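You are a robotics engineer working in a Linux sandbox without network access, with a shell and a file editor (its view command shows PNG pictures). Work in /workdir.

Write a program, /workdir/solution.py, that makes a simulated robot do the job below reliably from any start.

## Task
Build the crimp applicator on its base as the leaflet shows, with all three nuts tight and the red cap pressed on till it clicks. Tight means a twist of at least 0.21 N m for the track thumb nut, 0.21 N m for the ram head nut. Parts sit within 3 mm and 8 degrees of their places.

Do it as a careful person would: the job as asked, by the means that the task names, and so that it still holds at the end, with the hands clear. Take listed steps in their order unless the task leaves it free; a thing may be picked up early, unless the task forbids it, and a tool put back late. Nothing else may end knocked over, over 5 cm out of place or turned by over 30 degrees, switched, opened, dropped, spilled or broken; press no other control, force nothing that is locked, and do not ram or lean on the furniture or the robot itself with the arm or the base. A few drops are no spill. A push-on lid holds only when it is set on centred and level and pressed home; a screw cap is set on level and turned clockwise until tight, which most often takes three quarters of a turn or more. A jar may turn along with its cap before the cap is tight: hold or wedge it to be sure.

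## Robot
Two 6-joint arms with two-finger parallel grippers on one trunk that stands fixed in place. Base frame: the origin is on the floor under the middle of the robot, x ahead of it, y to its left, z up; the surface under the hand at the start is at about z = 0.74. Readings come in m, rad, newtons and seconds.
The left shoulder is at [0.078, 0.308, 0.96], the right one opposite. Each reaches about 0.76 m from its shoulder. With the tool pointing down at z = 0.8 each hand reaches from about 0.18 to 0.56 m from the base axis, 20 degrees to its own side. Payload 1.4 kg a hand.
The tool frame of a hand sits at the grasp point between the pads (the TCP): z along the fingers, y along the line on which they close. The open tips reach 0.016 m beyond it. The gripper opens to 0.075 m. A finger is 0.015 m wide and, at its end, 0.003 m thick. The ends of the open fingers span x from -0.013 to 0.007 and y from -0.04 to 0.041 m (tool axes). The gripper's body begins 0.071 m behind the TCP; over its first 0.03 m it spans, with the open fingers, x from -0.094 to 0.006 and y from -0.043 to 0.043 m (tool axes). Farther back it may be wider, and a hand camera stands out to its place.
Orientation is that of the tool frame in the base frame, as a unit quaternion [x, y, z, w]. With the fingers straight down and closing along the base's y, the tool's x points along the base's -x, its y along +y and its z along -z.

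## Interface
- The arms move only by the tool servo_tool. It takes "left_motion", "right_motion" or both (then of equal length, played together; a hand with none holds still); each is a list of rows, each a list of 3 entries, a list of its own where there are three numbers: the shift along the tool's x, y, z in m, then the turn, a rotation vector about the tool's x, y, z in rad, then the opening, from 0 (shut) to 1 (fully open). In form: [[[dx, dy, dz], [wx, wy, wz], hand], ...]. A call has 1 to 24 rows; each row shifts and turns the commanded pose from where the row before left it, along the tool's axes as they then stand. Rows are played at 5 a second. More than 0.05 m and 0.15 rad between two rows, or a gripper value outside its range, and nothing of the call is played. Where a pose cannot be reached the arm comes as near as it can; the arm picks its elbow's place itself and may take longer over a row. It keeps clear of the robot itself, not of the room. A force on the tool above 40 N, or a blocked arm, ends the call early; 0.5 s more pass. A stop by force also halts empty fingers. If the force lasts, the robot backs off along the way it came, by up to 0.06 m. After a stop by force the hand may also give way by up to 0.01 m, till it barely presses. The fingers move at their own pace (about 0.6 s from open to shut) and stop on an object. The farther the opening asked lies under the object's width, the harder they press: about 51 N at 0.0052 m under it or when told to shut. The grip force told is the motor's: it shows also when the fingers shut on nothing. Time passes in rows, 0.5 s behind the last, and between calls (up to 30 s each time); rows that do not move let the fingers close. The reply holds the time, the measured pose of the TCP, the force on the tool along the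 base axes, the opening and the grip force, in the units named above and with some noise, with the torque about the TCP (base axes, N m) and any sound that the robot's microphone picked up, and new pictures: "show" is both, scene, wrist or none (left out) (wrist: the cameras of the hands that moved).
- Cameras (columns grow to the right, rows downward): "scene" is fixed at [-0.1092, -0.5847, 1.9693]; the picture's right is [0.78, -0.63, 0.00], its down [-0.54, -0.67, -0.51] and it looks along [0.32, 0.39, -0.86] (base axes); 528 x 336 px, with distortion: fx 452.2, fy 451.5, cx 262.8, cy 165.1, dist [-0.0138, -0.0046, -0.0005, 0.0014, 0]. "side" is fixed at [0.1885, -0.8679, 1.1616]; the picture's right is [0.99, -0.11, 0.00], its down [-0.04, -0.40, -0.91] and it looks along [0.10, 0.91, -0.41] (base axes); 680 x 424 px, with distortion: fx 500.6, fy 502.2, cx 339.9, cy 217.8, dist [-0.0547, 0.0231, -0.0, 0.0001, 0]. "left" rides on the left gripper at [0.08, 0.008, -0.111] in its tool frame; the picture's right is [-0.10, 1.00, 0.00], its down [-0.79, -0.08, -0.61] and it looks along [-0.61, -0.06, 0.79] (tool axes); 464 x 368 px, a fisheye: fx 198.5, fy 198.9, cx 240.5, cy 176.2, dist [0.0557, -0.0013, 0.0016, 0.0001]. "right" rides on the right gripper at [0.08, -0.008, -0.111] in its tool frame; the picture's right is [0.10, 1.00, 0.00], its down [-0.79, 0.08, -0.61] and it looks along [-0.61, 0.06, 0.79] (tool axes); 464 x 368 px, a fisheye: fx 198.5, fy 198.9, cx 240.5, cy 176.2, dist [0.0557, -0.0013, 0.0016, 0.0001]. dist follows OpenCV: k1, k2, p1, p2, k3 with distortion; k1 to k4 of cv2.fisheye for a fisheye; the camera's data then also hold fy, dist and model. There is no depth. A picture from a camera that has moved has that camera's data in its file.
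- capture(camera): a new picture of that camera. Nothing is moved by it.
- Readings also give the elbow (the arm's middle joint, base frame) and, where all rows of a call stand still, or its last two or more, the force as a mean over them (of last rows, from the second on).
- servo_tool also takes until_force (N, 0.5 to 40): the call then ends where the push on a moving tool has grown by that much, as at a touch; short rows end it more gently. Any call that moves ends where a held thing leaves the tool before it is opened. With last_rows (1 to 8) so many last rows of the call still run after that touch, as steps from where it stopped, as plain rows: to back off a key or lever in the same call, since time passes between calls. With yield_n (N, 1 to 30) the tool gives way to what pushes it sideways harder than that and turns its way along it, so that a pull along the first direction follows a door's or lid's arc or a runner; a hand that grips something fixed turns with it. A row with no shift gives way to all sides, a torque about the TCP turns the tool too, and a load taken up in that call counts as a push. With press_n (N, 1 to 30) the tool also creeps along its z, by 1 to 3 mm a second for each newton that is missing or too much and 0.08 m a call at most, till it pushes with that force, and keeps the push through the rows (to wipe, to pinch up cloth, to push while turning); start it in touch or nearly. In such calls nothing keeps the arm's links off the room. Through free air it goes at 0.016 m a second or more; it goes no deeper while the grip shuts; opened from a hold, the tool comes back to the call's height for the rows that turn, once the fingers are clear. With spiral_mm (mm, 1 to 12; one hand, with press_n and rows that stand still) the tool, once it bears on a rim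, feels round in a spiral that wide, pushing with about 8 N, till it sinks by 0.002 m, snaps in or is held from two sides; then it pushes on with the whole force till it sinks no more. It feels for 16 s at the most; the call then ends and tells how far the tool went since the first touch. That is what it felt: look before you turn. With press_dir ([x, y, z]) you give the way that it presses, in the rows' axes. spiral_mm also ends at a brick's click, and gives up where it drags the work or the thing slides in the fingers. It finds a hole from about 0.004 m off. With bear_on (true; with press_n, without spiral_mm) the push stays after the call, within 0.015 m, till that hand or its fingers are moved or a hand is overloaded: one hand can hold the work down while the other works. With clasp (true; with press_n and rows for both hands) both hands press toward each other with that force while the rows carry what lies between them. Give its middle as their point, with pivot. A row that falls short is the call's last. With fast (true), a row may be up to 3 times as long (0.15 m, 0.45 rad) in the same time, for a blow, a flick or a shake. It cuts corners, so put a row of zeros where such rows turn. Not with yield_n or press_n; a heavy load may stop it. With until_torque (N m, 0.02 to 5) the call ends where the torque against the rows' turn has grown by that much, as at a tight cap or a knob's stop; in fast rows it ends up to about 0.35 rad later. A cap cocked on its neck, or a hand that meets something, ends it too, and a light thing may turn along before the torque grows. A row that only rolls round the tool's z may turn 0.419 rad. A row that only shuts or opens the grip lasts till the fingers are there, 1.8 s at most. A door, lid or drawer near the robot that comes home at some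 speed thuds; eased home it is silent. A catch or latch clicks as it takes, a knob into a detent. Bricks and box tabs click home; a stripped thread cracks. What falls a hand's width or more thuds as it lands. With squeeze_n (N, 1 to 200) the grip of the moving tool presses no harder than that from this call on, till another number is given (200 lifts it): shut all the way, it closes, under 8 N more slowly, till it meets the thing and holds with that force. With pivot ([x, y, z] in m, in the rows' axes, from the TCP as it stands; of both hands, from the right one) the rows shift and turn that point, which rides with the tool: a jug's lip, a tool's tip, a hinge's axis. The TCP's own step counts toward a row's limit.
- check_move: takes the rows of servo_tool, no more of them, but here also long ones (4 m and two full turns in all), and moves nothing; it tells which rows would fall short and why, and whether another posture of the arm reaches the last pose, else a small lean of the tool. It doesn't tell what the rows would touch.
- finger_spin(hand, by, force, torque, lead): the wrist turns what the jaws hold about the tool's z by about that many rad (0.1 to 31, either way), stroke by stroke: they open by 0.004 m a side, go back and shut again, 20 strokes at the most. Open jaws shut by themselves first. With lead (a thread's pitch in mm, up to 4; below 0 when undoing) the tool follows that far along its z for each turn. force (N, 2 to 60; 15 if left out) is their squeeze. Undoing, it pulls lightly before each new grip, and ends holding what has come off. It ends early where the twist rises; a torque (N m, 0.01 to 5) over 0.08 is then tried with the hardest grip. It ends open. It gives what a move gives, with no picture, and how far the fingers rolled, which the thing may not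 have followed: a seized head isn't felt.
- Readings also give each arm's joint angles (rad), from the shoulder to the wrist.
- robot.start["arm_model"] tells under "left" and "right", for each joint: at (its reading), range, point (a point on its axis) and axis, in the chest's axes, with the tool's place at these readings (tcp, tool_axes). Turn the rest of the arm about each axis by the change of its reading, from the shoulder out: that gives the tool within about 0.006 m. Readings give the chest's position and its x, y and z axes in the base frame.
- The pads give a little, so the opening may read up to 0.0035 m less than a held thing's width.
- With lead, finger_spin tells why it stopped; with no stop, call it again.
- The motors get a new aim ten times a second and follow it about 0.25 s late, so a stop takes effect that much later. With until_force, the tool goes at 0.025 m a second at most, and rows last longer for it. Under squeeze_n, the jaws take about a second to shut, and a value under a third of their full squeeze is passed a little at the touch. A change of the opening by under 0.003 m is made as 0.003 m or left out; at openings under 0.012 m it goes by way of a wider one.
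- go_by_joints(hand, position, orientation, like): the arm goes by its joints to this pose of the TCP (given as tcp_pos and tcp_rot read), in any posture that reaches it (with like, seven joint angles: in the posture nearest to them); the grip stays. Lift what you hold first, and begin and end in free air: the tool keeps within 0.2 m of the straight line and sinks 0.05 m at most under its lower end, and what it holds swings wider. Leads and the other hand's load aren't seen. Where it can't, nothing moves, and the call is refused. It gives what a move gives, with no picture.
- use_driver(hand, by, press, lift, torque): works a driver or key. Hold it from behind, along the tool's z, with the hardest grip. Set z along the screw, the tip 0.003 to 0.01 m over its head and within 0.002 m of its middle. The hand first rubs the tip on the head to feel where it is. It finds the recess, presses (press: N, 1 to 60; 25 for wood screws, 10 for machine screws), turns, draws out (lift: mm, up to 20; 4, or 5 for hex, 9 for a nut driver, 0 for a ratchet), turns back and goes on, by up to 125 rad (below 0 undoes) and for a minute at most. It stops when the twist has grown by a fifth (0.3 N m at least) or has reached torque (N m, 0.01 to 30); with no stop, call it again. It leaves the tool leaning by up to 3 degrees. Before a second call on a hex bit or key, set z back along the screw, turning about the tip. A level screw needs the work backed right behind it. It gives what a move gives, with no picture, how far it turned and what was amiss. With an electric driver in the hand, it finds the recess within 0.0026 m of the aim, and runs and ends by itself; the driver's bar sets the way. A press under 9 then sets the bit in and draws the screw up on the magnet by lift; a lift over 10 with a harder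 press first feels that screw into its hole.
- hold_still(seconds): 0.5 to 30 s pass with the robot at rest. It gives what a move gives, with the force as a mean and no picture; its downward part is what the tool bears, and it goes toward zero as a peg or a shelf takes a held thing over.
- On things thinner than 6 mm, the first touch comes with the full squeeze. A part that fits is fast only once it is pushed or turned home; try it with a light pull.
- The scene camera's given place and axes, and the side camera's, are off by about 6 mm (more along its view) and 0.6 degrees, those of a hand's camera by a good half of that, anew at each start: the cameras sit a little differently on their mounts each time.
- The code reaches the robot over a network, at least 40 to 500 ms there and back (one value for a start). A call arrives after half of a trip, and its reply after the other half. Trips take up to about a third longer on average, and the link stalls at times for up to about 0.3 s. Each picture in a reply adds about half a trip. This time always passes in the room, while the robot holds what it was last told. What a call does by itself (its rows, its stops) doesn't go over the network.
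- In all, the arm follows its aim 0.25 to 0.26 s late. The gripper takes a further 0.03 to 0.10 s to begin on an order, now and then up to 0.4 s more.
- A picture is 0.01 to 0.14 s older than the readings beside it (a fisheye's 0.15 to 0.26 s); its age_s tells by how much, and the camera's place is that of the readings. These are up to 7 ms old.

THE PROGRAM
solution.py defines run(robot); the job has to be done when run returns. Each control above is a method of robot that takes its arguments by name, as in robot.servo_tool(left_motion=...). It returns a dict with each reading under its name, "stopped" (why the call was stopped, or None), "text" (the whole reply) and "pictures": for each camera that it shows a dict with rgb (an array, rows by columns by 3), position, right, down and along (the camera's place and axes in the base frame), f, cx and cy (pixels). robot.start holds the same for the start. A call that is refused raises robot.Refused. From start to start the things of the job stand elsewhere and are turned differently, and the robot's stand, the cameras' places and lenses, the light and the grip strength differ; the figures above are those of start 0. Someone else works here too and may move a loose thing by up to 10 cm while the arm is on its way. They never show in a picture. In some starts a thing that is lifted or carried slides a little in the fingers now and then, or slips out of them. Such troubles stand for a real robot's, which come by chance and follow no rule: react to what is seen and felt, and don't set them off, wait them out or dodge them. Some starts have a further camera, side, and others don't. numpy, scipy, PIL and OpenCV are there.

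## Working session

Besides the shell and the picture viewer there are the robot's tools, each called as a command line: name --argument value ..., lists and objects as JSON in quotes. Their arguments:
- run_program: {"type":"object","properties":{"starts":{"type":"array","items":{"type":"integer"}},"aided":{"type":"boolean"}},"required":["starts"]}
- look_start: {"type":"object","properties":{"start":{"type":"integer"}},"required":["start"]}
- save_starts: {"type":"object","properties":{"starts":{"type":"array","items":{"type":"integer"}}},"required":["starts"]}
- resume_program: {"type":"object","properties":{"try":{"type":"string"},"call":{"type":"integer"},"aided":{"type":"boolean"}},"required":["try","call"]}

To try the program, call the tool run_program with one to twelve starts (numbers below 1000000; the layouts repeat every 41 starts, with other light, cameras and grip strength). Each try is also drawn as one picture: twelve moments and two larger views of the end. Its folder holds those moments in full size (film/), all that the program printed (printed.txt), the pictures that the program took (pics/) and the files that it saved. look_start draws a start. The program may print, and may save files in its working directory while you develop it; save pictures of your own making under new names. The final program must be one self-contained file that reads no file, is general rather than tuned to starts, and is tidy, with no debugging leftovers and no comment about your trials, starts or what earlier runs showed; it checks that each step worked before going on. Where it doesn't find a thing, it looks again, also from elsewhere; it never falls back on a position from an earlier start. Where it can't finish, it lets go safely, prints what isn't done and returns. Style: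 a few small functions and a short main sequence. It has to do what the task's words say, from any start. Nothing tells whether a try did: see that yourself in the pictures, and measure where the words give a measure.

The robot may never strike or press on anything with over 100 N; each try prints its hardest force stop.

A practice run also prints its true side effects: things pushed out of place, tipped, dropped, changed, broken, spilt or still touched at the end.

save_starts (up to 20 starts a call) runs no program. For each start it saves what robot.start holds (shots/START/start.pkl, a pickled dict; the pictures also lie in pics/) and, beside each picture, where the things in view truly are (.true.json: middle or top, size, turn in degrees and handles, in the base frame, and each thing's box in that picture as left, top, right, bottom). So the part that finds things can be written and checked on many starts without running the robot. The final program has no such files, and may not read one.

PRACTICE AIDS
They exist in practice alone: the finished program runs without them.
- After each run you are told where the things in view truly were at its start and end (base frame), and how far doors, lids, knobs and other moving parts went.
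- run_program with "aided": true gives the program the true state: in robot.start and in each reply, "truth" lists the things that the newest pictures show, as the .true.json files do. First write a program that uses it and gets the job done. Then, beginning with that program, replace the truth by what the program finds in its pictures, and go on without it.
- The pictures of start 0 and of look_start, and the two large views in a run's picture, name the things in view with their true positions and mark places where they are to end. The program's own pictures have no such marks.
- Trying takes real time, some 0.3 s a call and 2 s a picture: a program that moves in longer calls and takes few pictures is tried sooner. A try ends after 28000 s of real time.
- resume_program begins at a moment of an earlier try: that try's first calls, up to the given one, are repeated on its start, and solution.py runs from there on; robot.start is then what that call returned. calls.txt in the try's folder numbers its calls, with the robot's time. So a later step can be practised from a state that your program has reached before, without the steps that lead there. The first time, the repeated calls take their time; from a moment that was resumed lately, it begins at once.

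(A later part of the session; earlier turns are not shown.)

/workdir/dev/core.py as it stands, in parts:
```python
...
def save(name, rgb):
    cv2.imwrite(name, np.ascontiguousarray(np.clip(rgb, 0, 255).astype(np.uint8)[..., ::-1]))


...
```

```bash
cd /workdir && cat src/b_models.py && cat runs/058_start*/printed.txt | sort | uniq -c | sort -rn | head -20 && grep -h "stopped:" runs/058_start*/log.txt | grep -v -i "torque\|twist" | cut -c1-200 | head -12; ls runs/060_start200/pics | tail -5; ls runs/060_start200/pics | wc -l
```

```text
# ---------------------------------------------------------------- the things of the job (mm)

STUDS = ((-15, 80), (-15, 20))
PIVOT, STOP_PIN, TOWER = (36, 70), (36, 14), (32, -50)
PLATE_TOP, STUD_TOP, PIVOT_TOP, TOWER_TOP, BLOCK_TOP, CHANNEL_TOP = 17.8, 70, 50, 76, 30, 44
RAM_TOP, RAM_STUD_TOP = 102, 134


def base_shape():
    base = Shape().box((-60, 60), (-105, 105), (0, PLATE_TOP))
    base.box((10, 56), (-76, -24), (PLATE_TOP, TOWER_TOP)).slot(*TOWER, 20.8, 20.8, TOWER_TOP)
    base.box((-37, 10), (-68, -32), (PLATE_TOP, BLOCK_TOP))
    for x in (-3, -25):
        base.slot(x, -50, 9.1, 19, BLOCK_TOP)
    for side in (-1, 1):
        outer, inner, floor = (-50 + side * y for y in (42, 30.2, 36.6))
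        for xs, y in (((-54.85, -41.15), outer), ((-54.85, -50.6), inner), ((-45.4, -41.15), inner)):
            base.box(xs, (y, floor), (PLATE_TOP, CHANNEL_TOP), edges=False)
        rim = [(-54.85, outer), (-54.85, inner), (-50.6, inner), (-50.6, floor),
               (-45.4, floor), (-45.4, inner), (-41.15, inner), (-41.15, outer)]
        for z in (PLATE_TOP, CHANNEL_TOP):
            base.line(*[(x, y, z) for x, y in rim + rim[:1]])
        for x, y in rim[:2] + rim[6:]:
            base.line((x, y, PLATE_TOP), (x, y, CHANNEL_TOP))
    for stud in STUDS:
        base.rod(*stud, 3.9, (PLATE_TOP, STUD_TOP - 0.8))
    base.rod(*PIVOT, 2.8, (PLATE_TOP, PIVOT_TOP))
    return base.rod(*STOP_PIN, 7, (PLATE_TOP, 30)).rod(*STOP_PIN, 2.4, (30, 44))


BASE = base_shape()
TABLE = Shape().box((-2000, 2000), (-2000, 2000), (-50, 0), edges=False)
LEAFLET = Shape().solid([(x, y, z) for y in (-250, 270) for x, z in ((170, 0), (350, 270), (350, 0))], edges=False)
TRUNK = Shape().box((-80, 172), (-440, 440), (700, 870)).rod(60, 300, 62, (870, 1020)).rod(60, -300, 62, (870, 1020))
# The room that loose parts may take up, and the room of what stands beside the work.
CLUTTER = Shape().box((-300, 170), (-520, 520), (0, 112), edges=False)
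NEIGHBOURS = Shape().box((-300, 400), (-900, -520), (0, 70), edges=False)
BOARD_TOP = 8
# The boards have their origins in their middles; these are their usual places beside the base.
LEFT_BOARD, LEFT_PLACE = Shape().box((-135, 135), (-130, 130), (0, BOARD_TOP)), shift(-0.05, 0.28)
RIGHT_BOARD, RIGHT_PLACE = Shape().box((-135, 135), (-132.5, 132.5), (0, BOARD_TOP)), shift(-0.05, -0.2825)


def with_holders(shape):
    return (shape.box((55, 101), (64.5, 110.5), (8, 44), "blue").box((80, 104), (-107.5, 32.5), (8, 42), "blue")
            .box((8, 32), (-101.5, 26.5), (8, 18), "blue").box((-48, -28), (-106.5, -18.5), (8, 24), "blue"))


HOLDERS, RACK = with_holders(Shape()), with_holders(Shape().box(*RIGHT_BOARD.bounds.T / MM))

ROUND, HALVES = turn("z", np.arange(24) * 15 * DEG), turn("z", [0, np.pi])
UPRIGHT, OVER, ON_SIDE, ON_FACE = np.eye(4), turn("y", np.pi), turn("x", np.pi / 2), turn("y", np.pi / 2)


@dataclass(eq=False)
class Kind:
    """A sort of part: z is up when it sits in its place, and 0 at its underside."""
    name: str
    shape: Shape
    alike: np.ndarray  # the poses in which it looks and works as it does unturned
    rests: tuple       # the ways in which it lies still on a table
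    pinches: tuple     # where fingers take it: point, closing axis, width, cost
    lift: float = 30   # how far it is raised to be clear of a holder
    weight: float = 0  # in N, where it is enough to bend the arm
    slop: int = 2      # by how many steps of tilt it may lean when let go of, and still settle as meant
    odd: tuple = ()    # further ways in which it may be found, but is never set down

    @property
    def is_round(self):
        return len(self.alike) >= len(ROUND)

    @property
    def size(self):
        return norm(np.ptp(self.shape.bounds, axis=0))

    @property
    def is_tall(self):
        return self.shape.bounds[1, 2] > 50 * MM

    @property
    def ways(self):
        return *self.rests, *self.odd

    def stands(self, way):
        """Whether this one of its ways has a tall part on its narrow end."""
        return self.is_tall and self.ways[way] is UPRIGHT

    def centre(self, poses):
        return poses[..., :3, :] @ np.r_[self.shape.bounds.mean(0), 1]

    def lowest(self, poses):
        return carry(poses, self.shape.vertices)[..., 2].min(-1)

    def resting(self, spots, turns):
        """The part's poses when it is turned so and lies with its middle over the spots."""
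        middle = self.centre(turns)
        return pose(spots) @ shift(-middle[..., 0], -middle[..., 1], -self.lowest(turns)) @ turns

    def squared(self, at):
        """The same pose of a round part, with its y axis level."""
        return at @ turn("z", np.arctan2(-at[2, 1], -at[2, 0])) if self.is_round else at


def either_way_up(alike, height):
    return products(alike, [UPRIGHT, shift(z=height * MM) @ OVER])


def ring(name, radius, height, colour):
    shape = Shape().rod(0, 0, radius, (0.5, height - 0.5), colour, 4.2)
    return Kind(name, shape, either_way_up(ROUND, height), (UPRIGHT, ON_FACE), [((0, 0, height / 2), "y", 2 * radius, 0)])


def dial(name, radius, colour):
    shape = Shape().rod(0, 0, radius, (0.9, 9.2), colour, 4.1)
    return Kind(name, shape, ROUND, (UPRIGHT,), [((0, 0, 5), "y", 2 * radius, 0)], odd=(ON_FACE,))


def nut(name, colour, capped):
    rim = 15.3 if capped else 14.7
    shape = Shape().rod(0, 0, 8.6, (0.4, 6.3), colour).rod(0, 0, 14, (6.3, rim), colour).circle(0, 0, 4.2, 0.4)
    if capped:
        cap = [(r * np.cos(a), r * np.sin(a), z) for a in np.arange(12) * np.pi / 6 for r, z in ((14, rim), (12, 18.8))]
        shape.solid(cap, colour, False).circle(0, 0, 12, 18.8)
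    else:
        shape.circle(0, 0, 4.2, rim)
    return Kind(name, shape, ROUND, (UPRIGHT, OVER, ON_FACE), [((0, 0, 10.5), "y", 27.5, 0)], odd=(turn("y", 47.5 * DEG),))


def bar(name, xs, ys, height, colour, holes, alike, weight=0.0):
    shape = Shape().box(xs, ys, (0.15, height - 0.15), colour)
    for (y, radius), z in itertools.product(holes, (0.15, height - 0.15)):
        shape.circle(0, y, radius, z)
    pinches = [((sum(xs) / 2, sum(ys) / 2 + y, height / 2), "x", xs[1] - xs[0], abs(y) / 30) for y in (0, -12, 12)]
    return Kind(name, shape, alike, (UPRIGHT,), pinches, weight=weight)


def anvil(name, colour):
    profile = ((-9, 0.9), (9, 0.9), (-9, 20.7), (9, 20.7), (-1.6, 25.8), (1.6, 25.8))
    shape = Shape().solid([(x, y, z) for x in (-4, 4) for y, z in profile], colour)
    pinches = [((0, 0, 19), "x", 8, 0), ((0, 0, 17), "y", 18, 0.3)]
    return Kind(name, shape, HALVES, (UPRIGHT, ON_FACE, ON_SIDE), pinches, slop=1)


def crimper(name, colour):
    shape = Shape().box((-4.9, 4.9), (-12.9, 12.9), (44.2, 57.8), colour).box((-3.1, 3.1), (-8, 8), (0.5, 44.2), colour)
    pinches = [((0, 0, 51), "x", 10, 0), ((0, 0, 51), "y", 26, 0)]
    return Kind(name, shape, HALVES, (ON_FACE,), pinches, lift=52, weight=0.5, odd=(UPRIGHT,))


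def ram():
    shape = Shape().box((-10, 10), (-10, 10), (1.5, 58), "silver").box((-66, 12), (-13.9, 13.9), (58.2, 67.8), "silver")
    shape.rod(0, 0, 3.7, (67.8, 99), "silver")
    for x, z in itertools.product((-35, -57), (58.2, 67.8)):
        shape.slot(x, 0, 7, 17, z)
    pinches = [((-12, 0, 63), "y", 28, 0), ((-28, 0, 63), "y", 28, 0.5), ((0, 0, 80), "x", 7.5, 3), ((0, 0, 36), "x", 20, 1)]
    rests = (*turn("x", [86 * DEG, -86 * DEG]), turn("y", -45.3 * DEG))
    return Kind("ram", shape, UPRIGHT[None], rests, pinches, lift=55, weight=3.4, slop=0)


def guard():
    shape = Shape().box((-2.5, 2.5), (-35.9, 35.9), (58.2, 69.9), "gold").box((-2.1, 2.1), (-35.8, 35.8), (0, 58.2))
    pinches = [((0, y, 63), "x", 5, abs(y) / 30) for y in (0, -12, 12)] + [((-1.6, 0, 52), "y", 71.8, 6)]
    return Kind("guard", shape, HALVES, (ON_FACE,), pinches, lift=35, odd=(UPRIGHT,))


BUSH, WASHER = ring("pivot bush", 12.3, 12, "gold"), ring("drag washer", 10.9, 8, "orange")
SPACER = ring("track spacer", 9.9, 16, "silver")
WIRE_ANVIL, INSULATION_ANVIL = anvil("wire anvil", "gold"), anvil("insulation anvil", "silver")
WIRE_CRIMPER, INSULATION_CRIMPER = crimper("wire crimper", "gold"), crimper("insulation crimper", "silver")
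WIRE_DIAL, INSULATION_DIAL = dial("wire dial", 20.85, "black"), dial("insulation dial", 16.4, "orange")
THUMB_NUT, HEAD_NUT = nut("thumb nut", "black", False), nut("head nut", "silver", True)
LEVER = bar("feed lever", (-10, 10), (-38.2, 40.2), 10, "orange", ((28.2, 4.4), (-28.2, 3.36)), either_way_up(UPRIGHT, 10))
TRACK = bar("feed track", (-20, 22), (-72, 50.3), 10, "silver", ((30, 4.3), (-30, 4.3)), UPRIGHT[None], 1.0)
GUIDE = bar("strip guide", (-12, 12), (-46, 46), 8, "black", ((30, 4.4), (-30, 4.4)), either_way_up(HALVES, 8))
CAP = Kind("red cap", Shape().rod(0, 0, 8.9, (0.3, 12.8), "red").circle(0, 0, 3.9, 0.3), ROUND, (UPRIGHT, ON_FACE),
           [((0, 0, 7), "y", 18, 0)], odd=(OVER,))
RAM, GUARD = ram(), guard()
NUTS = (THUMB_NUT, HEAD_NUT)
LEFT_KINDS = (BUSH, LEVER, SPACER, CAP, TRACK, GUIDE, WASHER, THUMB_NUT)
# Where parts stand in their holders on the right board.
HOMES = {kind: shift(*np.array(place) * MM) for kind, place in (
    (RAM, (78, 87.5, 9.8)), (GUARD, (-37.5, -63, 10)),
    (WIRE_CRIMPER, (92, -2.5, 9.9)), (INSULATION_CRIMPER, (92, -72.5, 9.9)),
    (WIRE_ANVIL, (20, -2.5, 10)), (INSULATION_ANVIL, (20, -72.5, 10)))}


HOVER = 14


@dataclass(eq=False)
class Step:
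    """A line of the leaflet: the part, its place on the base, and its underside's height on meeting pin or slot."""
    kind: Kind
    place: tuple
    entry: float
    span: float = 0      # how far from its middle it meets them
    leans: tuple = (0,)  # the angles at which it goes on, for a hand that can't hold it level there

    @property
    def seat(self):
        return shift(*np.array(self.place) * MM)

    @property
    def leanings(self):
        return turn("y", -np.array(self.leans) * DEG)

    @property
    def descent(self):
        return (self.entry + HOVER - self.place[2]) * MM


def on_studs(kind, height):
    return [Step(kind, (*stud, height), STUD_TOP) for stud in STUDS]


STEPS = [Step(BUSH, (*PIVOT, 18), PIVOT_TOP),
         Step(WIRE_ANVIL, (-3, -50, 20), BLOCK_TOP, 9), Step(INSULATION_ANVIL, (-25, -50, 20), BLOCK_TOP, 9),
         Step(LEVER, (36, 42, 30), PIVOT_TOP, 28, (0, 6, 10, 13, 16, 19)), *on_studs(SPACER, 18),
         Step(CAP, (*PIVOT, 40), PIVOT_TOP), Step(TRACK, (-15, 50, 34), STUD_TOP, 30),
         Step(GUIDE, (-15, 50, 42), STUD_TOP, 30), *on_studs(WASHER, 50), *on_studs(THUMB_NUT, 58),
         Step(RAM, (*TOWER, 34), TOWER_TOP, 10),
         Step(WIRE_CRIMPER, (-3, -50, 58), RAM_TOP, 8), Step(INSULATION_CRIMPER, (-25, -50, 58), RAM_TOP, 8),
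         Step(WIRE_DIAL, (*TOWER, 102), RAM_STUD_TOP), Step(INSULATION_DIAL, (*TOWER, 112), RAM_STUD_TOP),
         Step(GUARD, (-48, -50, 18), CHANNEL_TOP, 36), Step(HEAD_NUT, (*TOWER, 122), RAM_STUD_TOP)]
RAM_STEP = next(step for step in STEPS if step.kind is RAM)
     10 done
      4 pivot bush: the pivot bush is not where it was
      4 pivot bush: the pivot bush is not under the hand
      2 thumb nut: the left arm was stopped
      2 ram: the right arm was stopped
      2 head nut: the head nut is not between the fingers
      1 wire dial: the right arm was stopped
      1 track spacer: the track spacer is not where it was
      1 track spacer: the fingers missed their hold
      1 ram: the ram is not where it was
      1 pivot bush: the left arm was stopped
      1 insulation dial: the right arm was stopped
      1 insulation crimper: the insulation crimper is not where it was
      1 head nut: the right arm was stopped
      1 feed track: no grasp takes the feed track to its place
      1 feed lever: the left arm was stopped
      1 feed lever: the feed lever does not go in
 380 stopped: stopped in row 6 (left hand): the held thing left the tool; the commanded pose is now the measured one []
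1286 stopped: stopped in row 5 (right hand): the held thing left the tool; the commanded pose is now the measured one []
1385 stopped: stopped in row 6 (right hand): the held thing left the tool; the commanded pose is now the measured one []
 471 stopped: stopped in row 6 (left hand): the held thing left the tool; the commanded pose is now the measured one []
 857 stopped: stopped in row 6 (left hand): the held thing left the tool; the commanded pose is now the measured one []
1341 stopped: stopped in row 11 (right hand): the held thing left the tool; the commanded pose is now the measured one []
 805 stopped: stopped in row 12 (left hand): the held thing left the tool; the commanded pose is now the measured one []
1185 stopped: stopped in row 9 (right hand): the held thing left the tool; the commanded pose is now the measured one []
1359 stopped: stopped in row 4 (right hand): the held thing left the tool; the commanded pose is now the measured one []
814_right.png
818_right.json
818_right.png
868_right.json
868_right.png
410
```

```bash
cd /workdir && cat > dev/ends.py <<'EOF'
"""Montage of the last views of each try of a batch."""
import sys, glob, json, re, numpy as np, cv2
from PIL import Image, ImageDraw
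batch = sys.argv[1]
tiles = []
for d in sorted(glob.glob(f"/workdir/runs/{batch}_start*")):
    last = sorted(glob.glob(d + "/film/11_*.png"))[0]
    im = Image.open(last).convert("RGB")
    pics = sorted(glob.glob(d + "/pics/*_right.png"), key=lambda p: int(re.findall(r"(\d+)_right", p)[0]))
    lefts = sorted(glob.glob(d + "/pics/*_left.png"), key=lambda p: int(re.findall(r"(\d+)_left", p)[0]))
    print(d, im.size, pics[-3:], lefts[-1])
EOF
python dev/ends.py 060 | cut -c1-250; cat src/p_job.py src/n_screwing.py
```

```text
/workdir/runs/060_start200 (640, 400) ['/workdir/runs/060_start200/pics/814_right.png', '/workdir/runs/060_start200/pics/818_right.png', '/workdir/runs/060_start200/pics/868_right.png'] /workdir/runs/060_start200/pics/644_left.png
/workdir/runs/060_start201 (640, 400) ['/workdir/runs/060_start201/pics/742_right.png', '/workdir/runs/060_start201/pics/747_right.png', '/workdir/runs/060_start201/pics/810_right.png'] /workdir/runs/060_start201/pics/560_left.png
/workdir/runs/060_start202 (640, 400) ['/workdir/runs/060_start202/pics/806_right.png', '/workdir/runs/060_start202/pics/811_right.png', '/workdir/runs/060_start202/pics/851_right.png'] /workdir/runs/060_start202/pics/591_left.png
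/workdir/runs/060_start203 (640, 400) ['/workdir/runs/060_start203/pics/844_right.png', '/workdir/runs/060_start203/pics/849_right.png', '/workdir/runs/060_start203/pics/852_right.png'] /workdir/runs/060_start203/pics/921_left.png
/workdir/runs/060_start204 (640, 400) ['/workdir/runs/060_start204/pics/1099_right.png', '/workdir/runs/060_start204/pics/1105_right.png', '/workdir/runs/060_start204/pics/1178_right.png'] /workdir/runs/060_start204/pics/867_left.png
/workdir/runs/060_start205 (640, 400) ['/workdir/runs/060_start205/pics/841_right.png', '/workdir/runs/060_start205/pics/848_right.png', '/workdir/runs/060_start205/pics/894_right.png'] /workdir/runs/060_start205/pics/678_left.png
/workdir/runs/060_start206 (640, 400) ['/workdir/runs/060_start206/pics/902_right.png', '/workdir/runs/060_start206/pics/906_right.png', '/workdir/runs/060_start206/pics/908_right.png'] /workdir/runs/060_start206/pics/975_left.png
/workdir/runs/060_start207 (640, 400) ['/workdir/runs/060_start207/pics/932_right.png', '/workdir/runs/060_start207/pics/936_right.png', '/workdir/runs/060_start207/pics/1008_right.png'] /workdir/runs/060_start207/pics/790_left.png
/workdir/runs/060_start208 (640, 400) ['/workdir/runs/060_start208/pics/986_right.png', '/workdir/runs/060_start208/pics/990_right.png', '/workdir/runs/060_start208/pics/1044_right.png'] /workdir/runs/060_start208/pics/837_left.png
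/workdir/runs/060_start209 (640, 400) ['/workdir/runs/060_start209/pics/762_right.png', '/workdir/runs/060_start209/pics/765_right.png', '/workdir/runs/060_start209/pics/768_right.png'] /workdir/runs/060_start209/pics/840_left.png


# ---------------------------------------------------------------- the job

ATTEMPTS = 14


def fetch(bench, step, attempt):
    """Takes the step's part, setting it down and taking it anew as needed. Returns the arm and the part's spin."""
    for handled in range(6):
        parts = sorted((part for part in bench.loose if part.kind is step.kind and part.merit), key=lambda part: -part.merit)
        if not parts:
            raise Surprise(f"the {step.kind.name} is not to be seen")
        part = next((part for part in parts if part.is_perched), parts[attempt // 2 % len(parts)])
        examine(bench, part, attempt + handled)
        off_seat = np.abs(gap(part.at @ part.kind.alike, bench.base @ step.seat) / spread(2.5, 8)).max(-1).min()
        if off_seat < 1 and attempt < 6 and step.kind not in (CAP, *NUTS):
            bench.loose.remove(part)
            bench.seated.append(step)
            raise Trouble(f"the {step.kind.name} has dropped into its seat")
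        if make_way(bench, part):
            continue
        move = plan(bench, part, step, whim=min(attempt // 2, 3))
        take(bench, part, move, attempt)
        if move.stopover is None:
            return move.arm, move.spin
        set_down(bench, move.arm, move.stopover)
    raise Trouble(f"the {step.kind.name} does not come to lie as it should")


def notice_drops(bench):
    """Counts a part that has left the fingers as loose again, and notes where it came down if that was on the applicator."""
    for arm in bench.arms:
        if arm.load and arm.width < 2 * MM:
            part, arm.load, bench.stale = arm.load, None, True
            fall = raised(arm.hand @ part.in_hand, -np.arange(0, 0.4, 2 * MM))
            landings = fall[clearance(part.shape, fall, bench.applicator()) < MM]
            part.fell = landings[0] if len(landings) else None
            part.at, part.merit = (on_table(arm.hand), 0) if part.fell is None else (part.fell, 0.3)
            part.level, part.rivals = False, ()
            bench.loose.append(part)


def put_in(bench, step, attempt):
    """Brings the step's part into its place from wherever it is. Returns the arm, and whether it felt the seat."""
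    arm = next((arm for arm in bench.arms if arm.load), None)
    if arm:
        arm.load.tries += 1
        if bench.stale:
            bench.find_base(arm)
            fit_held(arm, arm.look(), [], swing=5)
        for spins in step.leanings[:, None] @ step.kind.alike:
            best = handiest(bench, arm, raised(bench.base @ step.seat, 2 * MM) @ spins, LEAVING_SLACK, step.descent)
            if best is not None and arm.load.tries < (8 if step.kind.is_tall else 4):
                return arm, Mounting(bench, arm, step, spins[best]).run()
        set_aside(bench, arm)
    if bench.stale:
        bench.find_base(bench.arms[0])
        survey(bench)
    arm, spin = fetch(bench, step, attempt)
    return arm, Mounting(bench, arm, step, spin).run()


def carry_out(bench, step):
    """Does one line of the leaflet, and tries again after whatever goes wrong."""
    for arm in bench.arms:
        arm.setbacks = []
    for attempt in range(ATTEMPTS):
        note("STEP", STEPS.index(step), step.kind.name, "attempt", attempt)
        try:
            if step not in bench.seated:
                arm, felt_home = put_in(bench, step, attempt)
            else:
                arm, felt_home = bench.arms[step.place[1] < 0], False
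                bench.find_base(arm)
                if step.kind in NUTS:
                    check_seat(bench, arm, step, True, PITCH * max(THREAD_TURNS - bench.turns, 0))
            if step.kind in NUTS:
                arm, felt_home = Screwing(bench, step, attempt).run(), True
            return check_seat(bench, arm, step, felt_home)
        except MISHAPS as trouble:
            note("TROUBLE", trouble, "" if isinstance(trouble, Trouble) else __import__("traceback").format_exc())
            print(f"{step.kind.name}: {trouble}")
            bench.stale |= isinstance(trouble, Surprise) or attempt % 3 == 2
            for arm in bench.arms:
                arm.setbacks.append(arm.errand)
            notice_drops(bench)
    raise Trouble(f"gave up on the {step.kind.name}")


def leave(bench):
    """Puts down what a hand still holds and takes both hands clear."""
    for arm in 3 * bench.arms:
        with contextlib.suppress(*MISHAPS):
            if arm.load:
                set_aside(bench, arm)
        with contextlib.suppress(*MISHAPS):
            park(arm, bench.obstacles(arm))


# ---------------------------------------------------------------- screwing a nut down

SNUG, TIGHT = 0.18, 0.36
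THREAD_TURNS, PITCH = 6.2, 1 * MM
STROKE_SLACK = 11 * MM
STROKE_PACE = np.array([0.05, 0.08, 0.12, 0.15, 0.15, 0.4])


def stroke_rows(joints):
    """How many rows it takes from each posture to the next, for the hand to stay on its arc."""
    return np.abs(np.diff(joints, axis=0) / STROKE_PACE).max(1)


def best_stroke(bench, step, whim):
    """The arm, the hold and the two ends of the stroke that turns the seated nut fastest, well within reach."""
    seat = bench.base @ step.seat
    station = Station(bench, step.kind, seat, bench.things(step), STROKE_SLACK, 10 * MM)
    holds, _, own = grasps(step.kind)
    choices, best = np.flatnonzero(np.arange(len(own)) // len(TILTS) == 1), (np.inf,)
    for side, grasp in itertools.product((0, 1), choices):
        station.check(grasp)
        fancy = whim * bench.dice.uniform()
        joints = np.tile(bench.arms[side].joints_for(raised(seat, 3 * MM) @ ROUND @ holds[grasp]), (2, 1))
        costs, rows = np.tile(station.costs[side, grasp], 2), stroke_rows(joints)
        costs[~((joints[:, 2] > 0.7) & (np.abs(joints[:, 3:5]).max(1) < 1.38))] = np.inf
        for first, count in itertools.product(np.flatnonzero(np.isfinite(costs[:len(ROUND)])), range(1, 14)):
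            cost = 3 * (12 + 2 * rows[first:first + count].sum()) / count + costs[first:first + count + 1].max() / 2 + fancy
            if cost < best[0]:
                best = cost, bench.arms[side], holds[grasp], first * 15 * DEG, (first + count) * 15 * DEG
    if len(best) == 1:
        raise Trouble(f"no hand can turn the {step.kind.name}")
    return best[1:]


class Screwing:
    """A hand at a nut that sits on its thread. Angles are those of the hand about the thread."""

    def __init__(self, bench, step, attempt):
        self.bench, self.step, self.width = bench, step, grasps(step.kind)[1][0]
        self.arm, self.hold, self.low, self.high = best_stroke(bench, step, min(attempt, 5))
        note("screw", self.arm.side, self.low / DEG, self.high / DEG, "tilt", np.arccos(-self.hold[2, 2]) / DEG)
        self.seat, self.stops = bench.base @ step.seat, 0

    @property
    def angle(self):
        middle = (self.low + self.high) / 2
        return middle + heading(inverse(self.seat @ turn("z", middle)) @ self.arm.hand @ inverse(self.hold))

    def hands(self, angles):
        return raised(self.seat, 0.6 * PITCH * max(THREAD_TURNS - 1 - self.bench.turns, 0)) @ turn("z", angles) @ self.hold

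    def arc(self, start, end, pace, force=0.0):
        """The motor aims that take the hand from one angle to the other while it bears down with the force."""
        arm, angles = self.arm, np.linspace(start, end, 30)
        rows = np.r_[0, np.cumsum(np.maximum(stroke_rows(arm.joints_for(self.hands(angles))), abs(end - start) / 29 / pace))]
        path = arm.joints_for(self.hands(np.interp(np.linspace(0, rows[-1], int(rows[-1]) + 2), rows, angles)))
        push = [arm.strain(joints, -force * UP) for joints in path[1:]]
        return path[1:] + arm.droop + FRICTION * np.sign(np.diff(path, axis=0)) + push

    def regrip(self):
        """Opens the fingers, goes back to the stroke's beginning and shuts them."""
        arm, wide = self.arm, (self.width + STROKE_SLACK) / OPENING
        for _ in range(3):
            back = self.arc(self.angle, self.high, 0.4)
            aims = [backward(arm.sign, arm.aim), *back, back[-1], back[-1]]
            played = arm.send(aims, [wide] * (len(aims) - 1) + [0], rest=0, fast=True)
            if played or arm.stop:
                break
        arm.read(arm.reply)
        if not played or abs(arm.width - self.width) > 4 * MM:
            raise Trouble(f"the {self.step.kind.name} is not between the fingers")

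    def stroke(self):
        """Turns the nut: fast till it is snug, then slowly. Counts how often in a row the twist has stopped the hand."""
        arm = self.arm
        if self.stops:
            arm.send(self.arc(self.high, max(self.low, self.high - 1.2), 0.06, 2), rest=0, until_torque=TIGHT)
        else:
            arm.send(self.arc(self.high, self.low, 0.4, 2), rest=0, fast=True, until_torque=SNUG)
        arm.read(arm.reply)
        self.bench.turns += (self.high - self.angle) / (2 * np.pi)
        self.stops = self.stops + 1 if arm.stop else 0
        note("   stroke %.0f total %.2f" % ((self.high - self.angle) / DEG, self.bench.turns), self.stops, (inverse(self.hands(0) @ inverse(self.hold)) @ arm.hand @ inverse(self.hold))[:3, 3] / MM, "w %.1f" % (arm.width / MM), arm.force, arm.reply[arm.side + "_ft_torque"])
        if arm.stop and "torque" not in arm.stop:
            raise Trouble(f"the hand is stopped in turning the {self.step.kind.name}")

    def run(self):
        """Screws the nut down till it withstands the twist for tight again and again. Returns the arm that did it."""
        arm, bench, wide = self.arm, self.bench, self.width + STROKE_SLACK
        view = stand_off(bench, arm, self.hands(self.high), wide)
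        self.seat = stud_base(bench, self.step, view) @ self.step.seat
        show(view, self.step.kind.shape, self.seat)
        try:
            arm.glide(self.hands(self.high), pace=6 * MM, grip=wide / OPENING)
            for _ in range(int((THREAD_TURNS + 2) * 2 * np.pi / (self.high - self.low)) + 8):
                self.regrip()
                self.stroke()
                if self.stops >= (3 if bench.turns > THREAD_TURNS - 1.5 else 7):
                    return arm
        finally:
            withdraw(arm, wide)
        raise Trouble(f"the {self.step.kind.name} does not come tight")
```

```bash
cd /workdir && cat > dev/ends.py <<'EOF'
"""Montage of the last views of each try of a batch: the last left-hand picture, the last right-hand one, the last film frame."""
import sys, glob, json, re, numpy as np, cv2
from PIL import Image, ImageDraw
batch = sys.argv[1]
dirs = sorted(glob.glob(f"/workdir/runs/{batch}_start*"))
def red_centre(im):
    a = np.asarray(im).astype(float)
    return a
num = lambda p: int(re.findall(r"(\d+)_(?:right|left)", p)[0])
for half in range(0, len(dirs), 4):
    sheet = Image.new("RGB", (4 * 400, 3 * 330))
    for i, d in enumerate(dirs[half:half + 4]):
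        last = Image.open(sorted(glob.glob(d + "/film/11_*.png"))[0]).convert("RGB")
        right = max(glob.glob(d + "/pics/*_right.png"), key=num)
        left = max(glob.glob(d + "/pics/*_left.png"), key=num)
        for j, (p, box) in enumerate(((left, (100, 30, 380, 261)), (right, (100, 30, 380, 261)))):
            im = Image.open(p).convert("RGB").crop(box).resize((400, 330), Image.LANCZOS)
            ImageDraw.Draw(im).text((3, 3), d[-3:] + " " + p.split("/")[-1], fill="yellow")
            sheet.paste(im, (400 * i, 330 * j))
        sheet.paste(last.crop((220, 100, 440, 282)).resize((400, 330), Image.LANCZOS), (400 * i, 660))
    sheet.save(f"/workdir/v/ends_{batch}_{half // 4}.png")
EOF
python dev/ends.py 060; ls v | grep ends_060
```

```text
ends_060_0.png
ends_060_1.png
ends_060_2.png
```

View /workdir/v/ends_060_0.png

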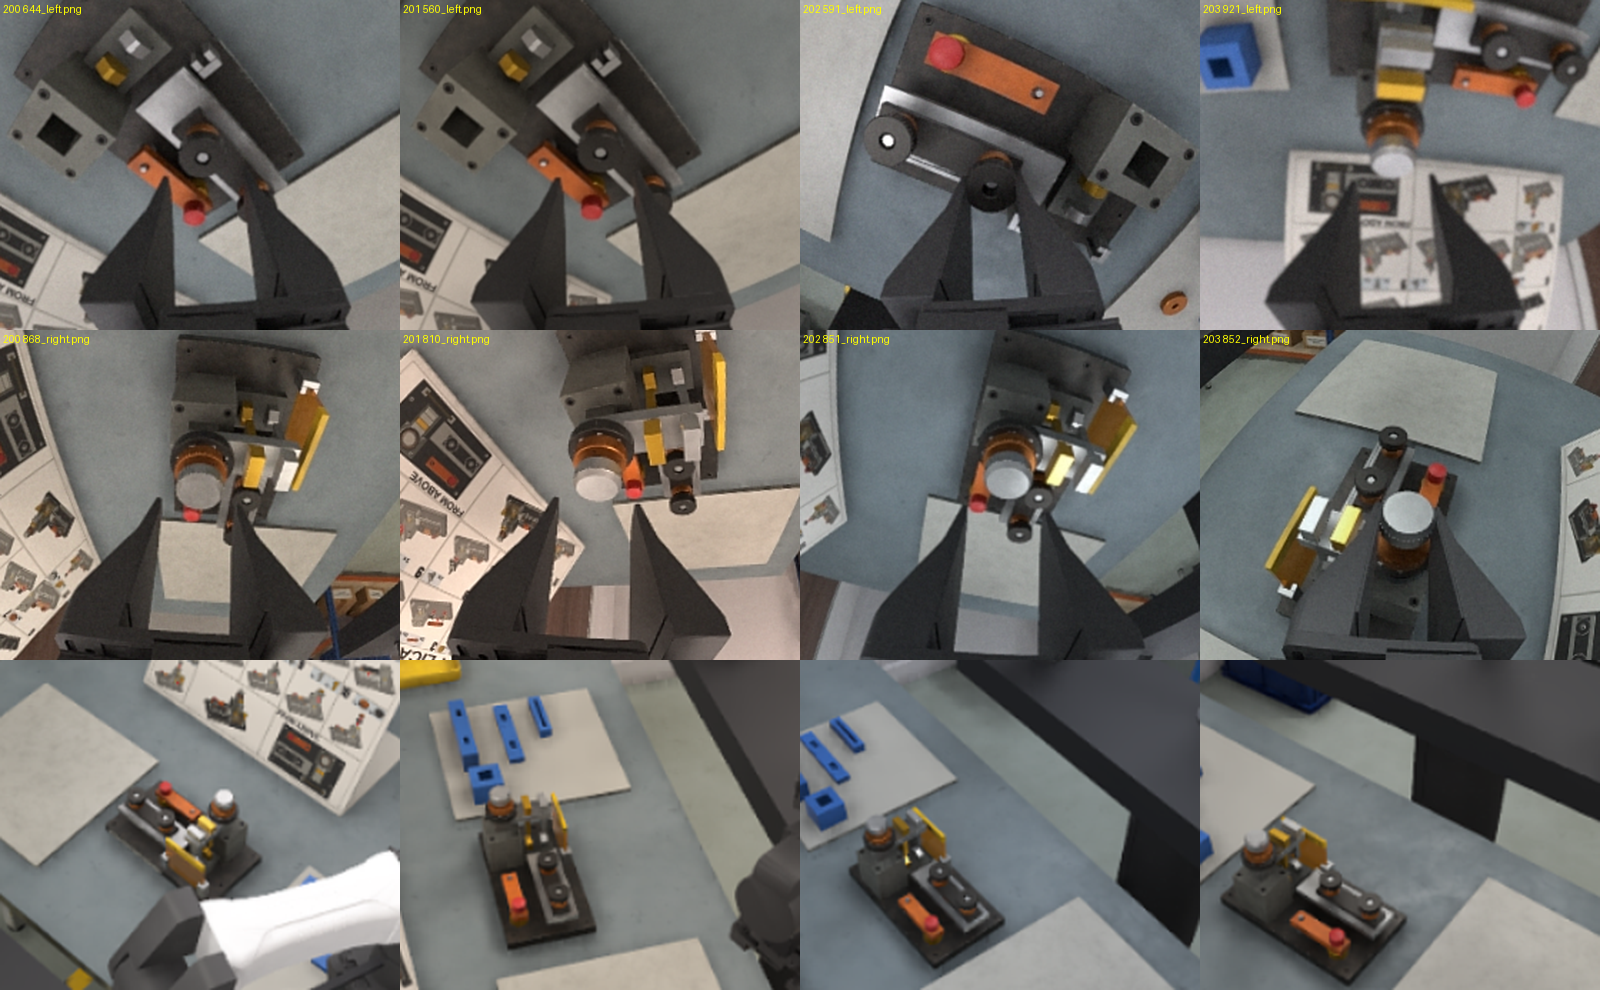

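View /workdir/v/ends_060_1.png

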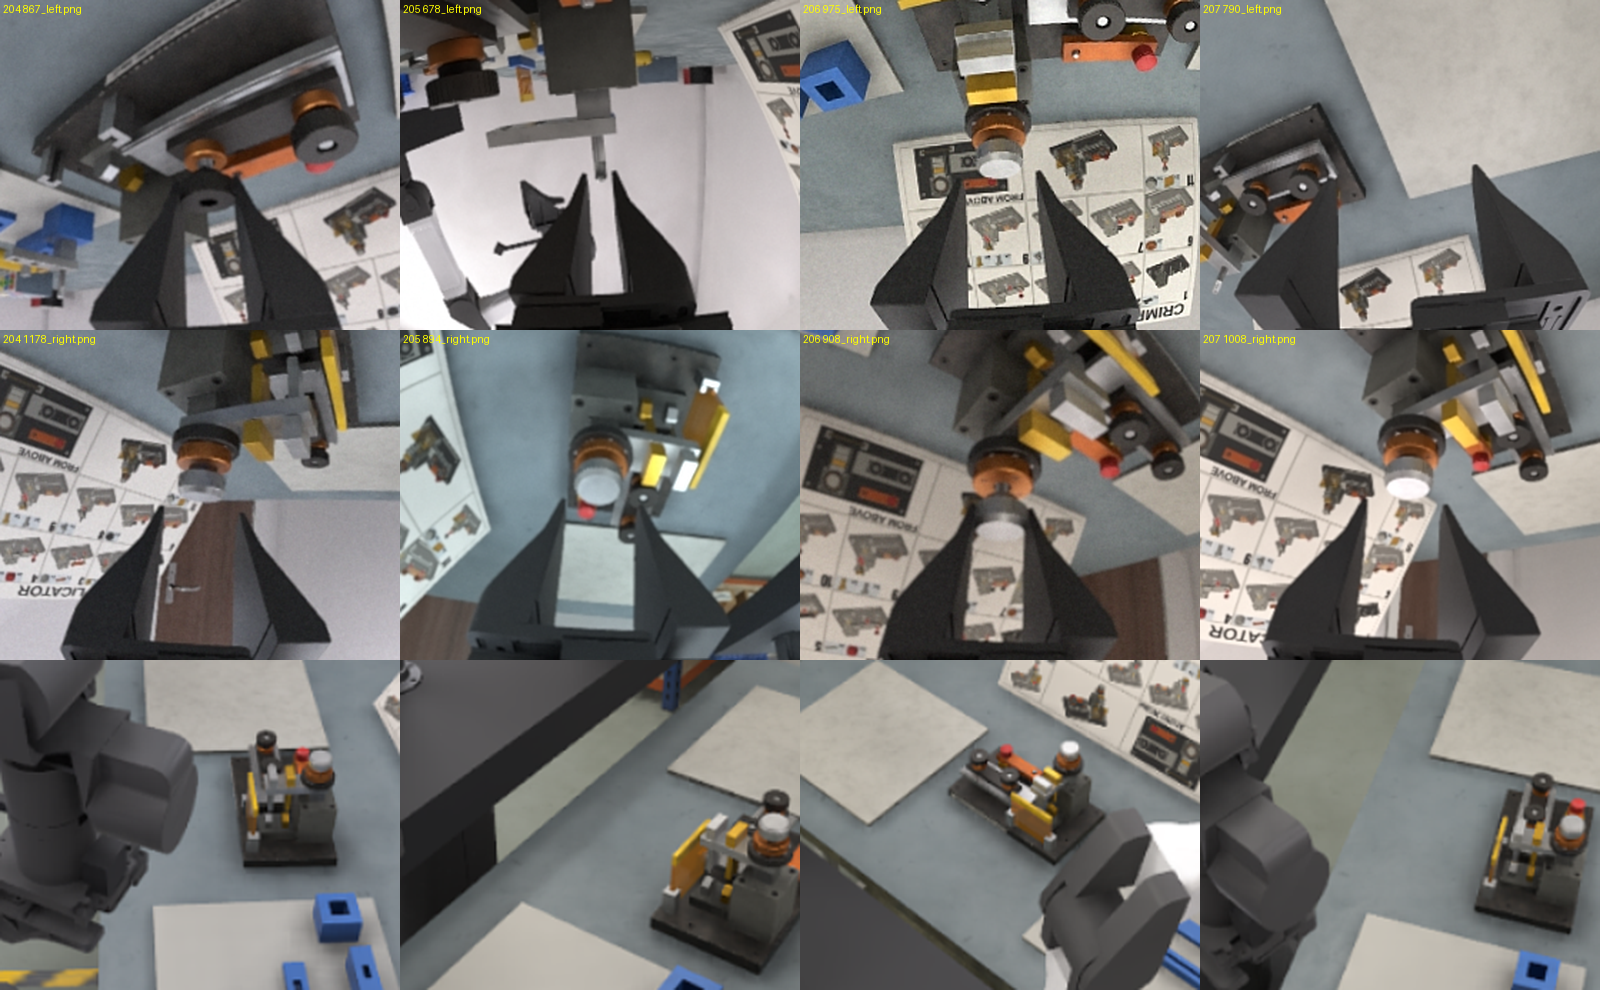

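View /workdir/v/ends_060_2.png

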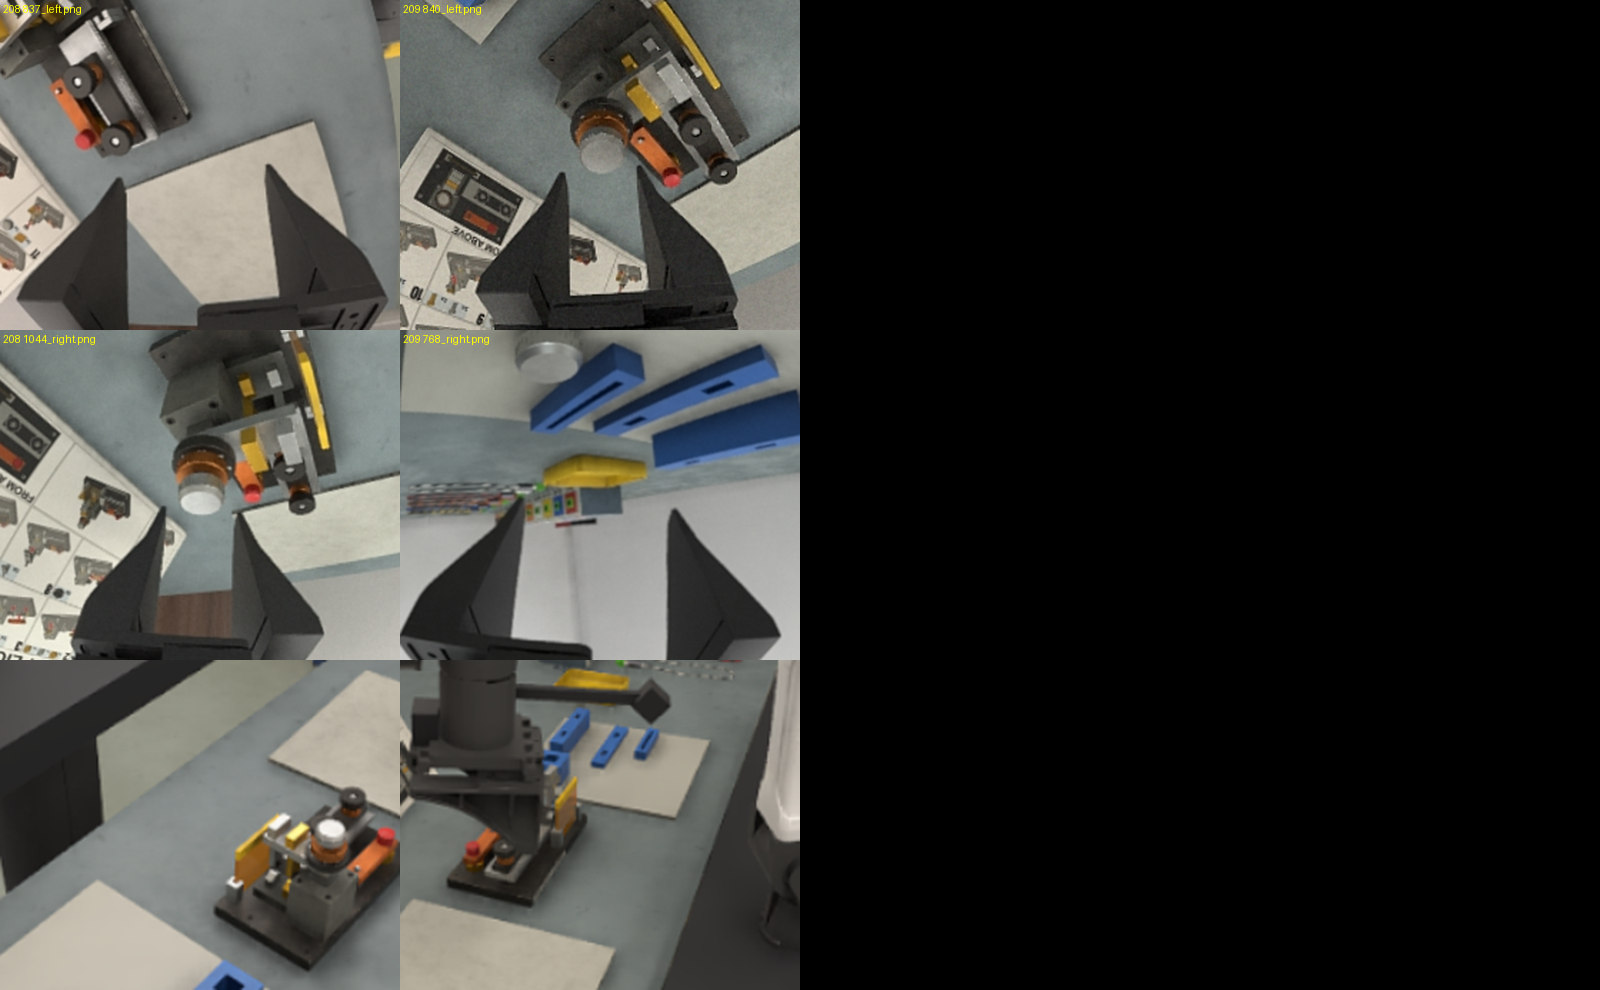

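```bash
cd /workdir && ls runs/060_start209/film; tail -8 runs/060_start209/calls.txt
```

```text
00_0s.png
01_54s.png
02_112s.png
03_170s.png
04_284s.png
05_444s.png
06_680s.png
07_890s.png
08_1096s.png
09_1281s.png
10_1582s.png
11_1895s.png
769 1881.0 s go_by_joints
770 1883.0 s servo_tool
771 1884.8 s servo_tool
772 1885.8 s go_by_joints
773 1887.1 s servo_tool
774 1889.0 s servo_tool
775 1890.0 s servo_tool
776 1894.6 s servo_tool
```

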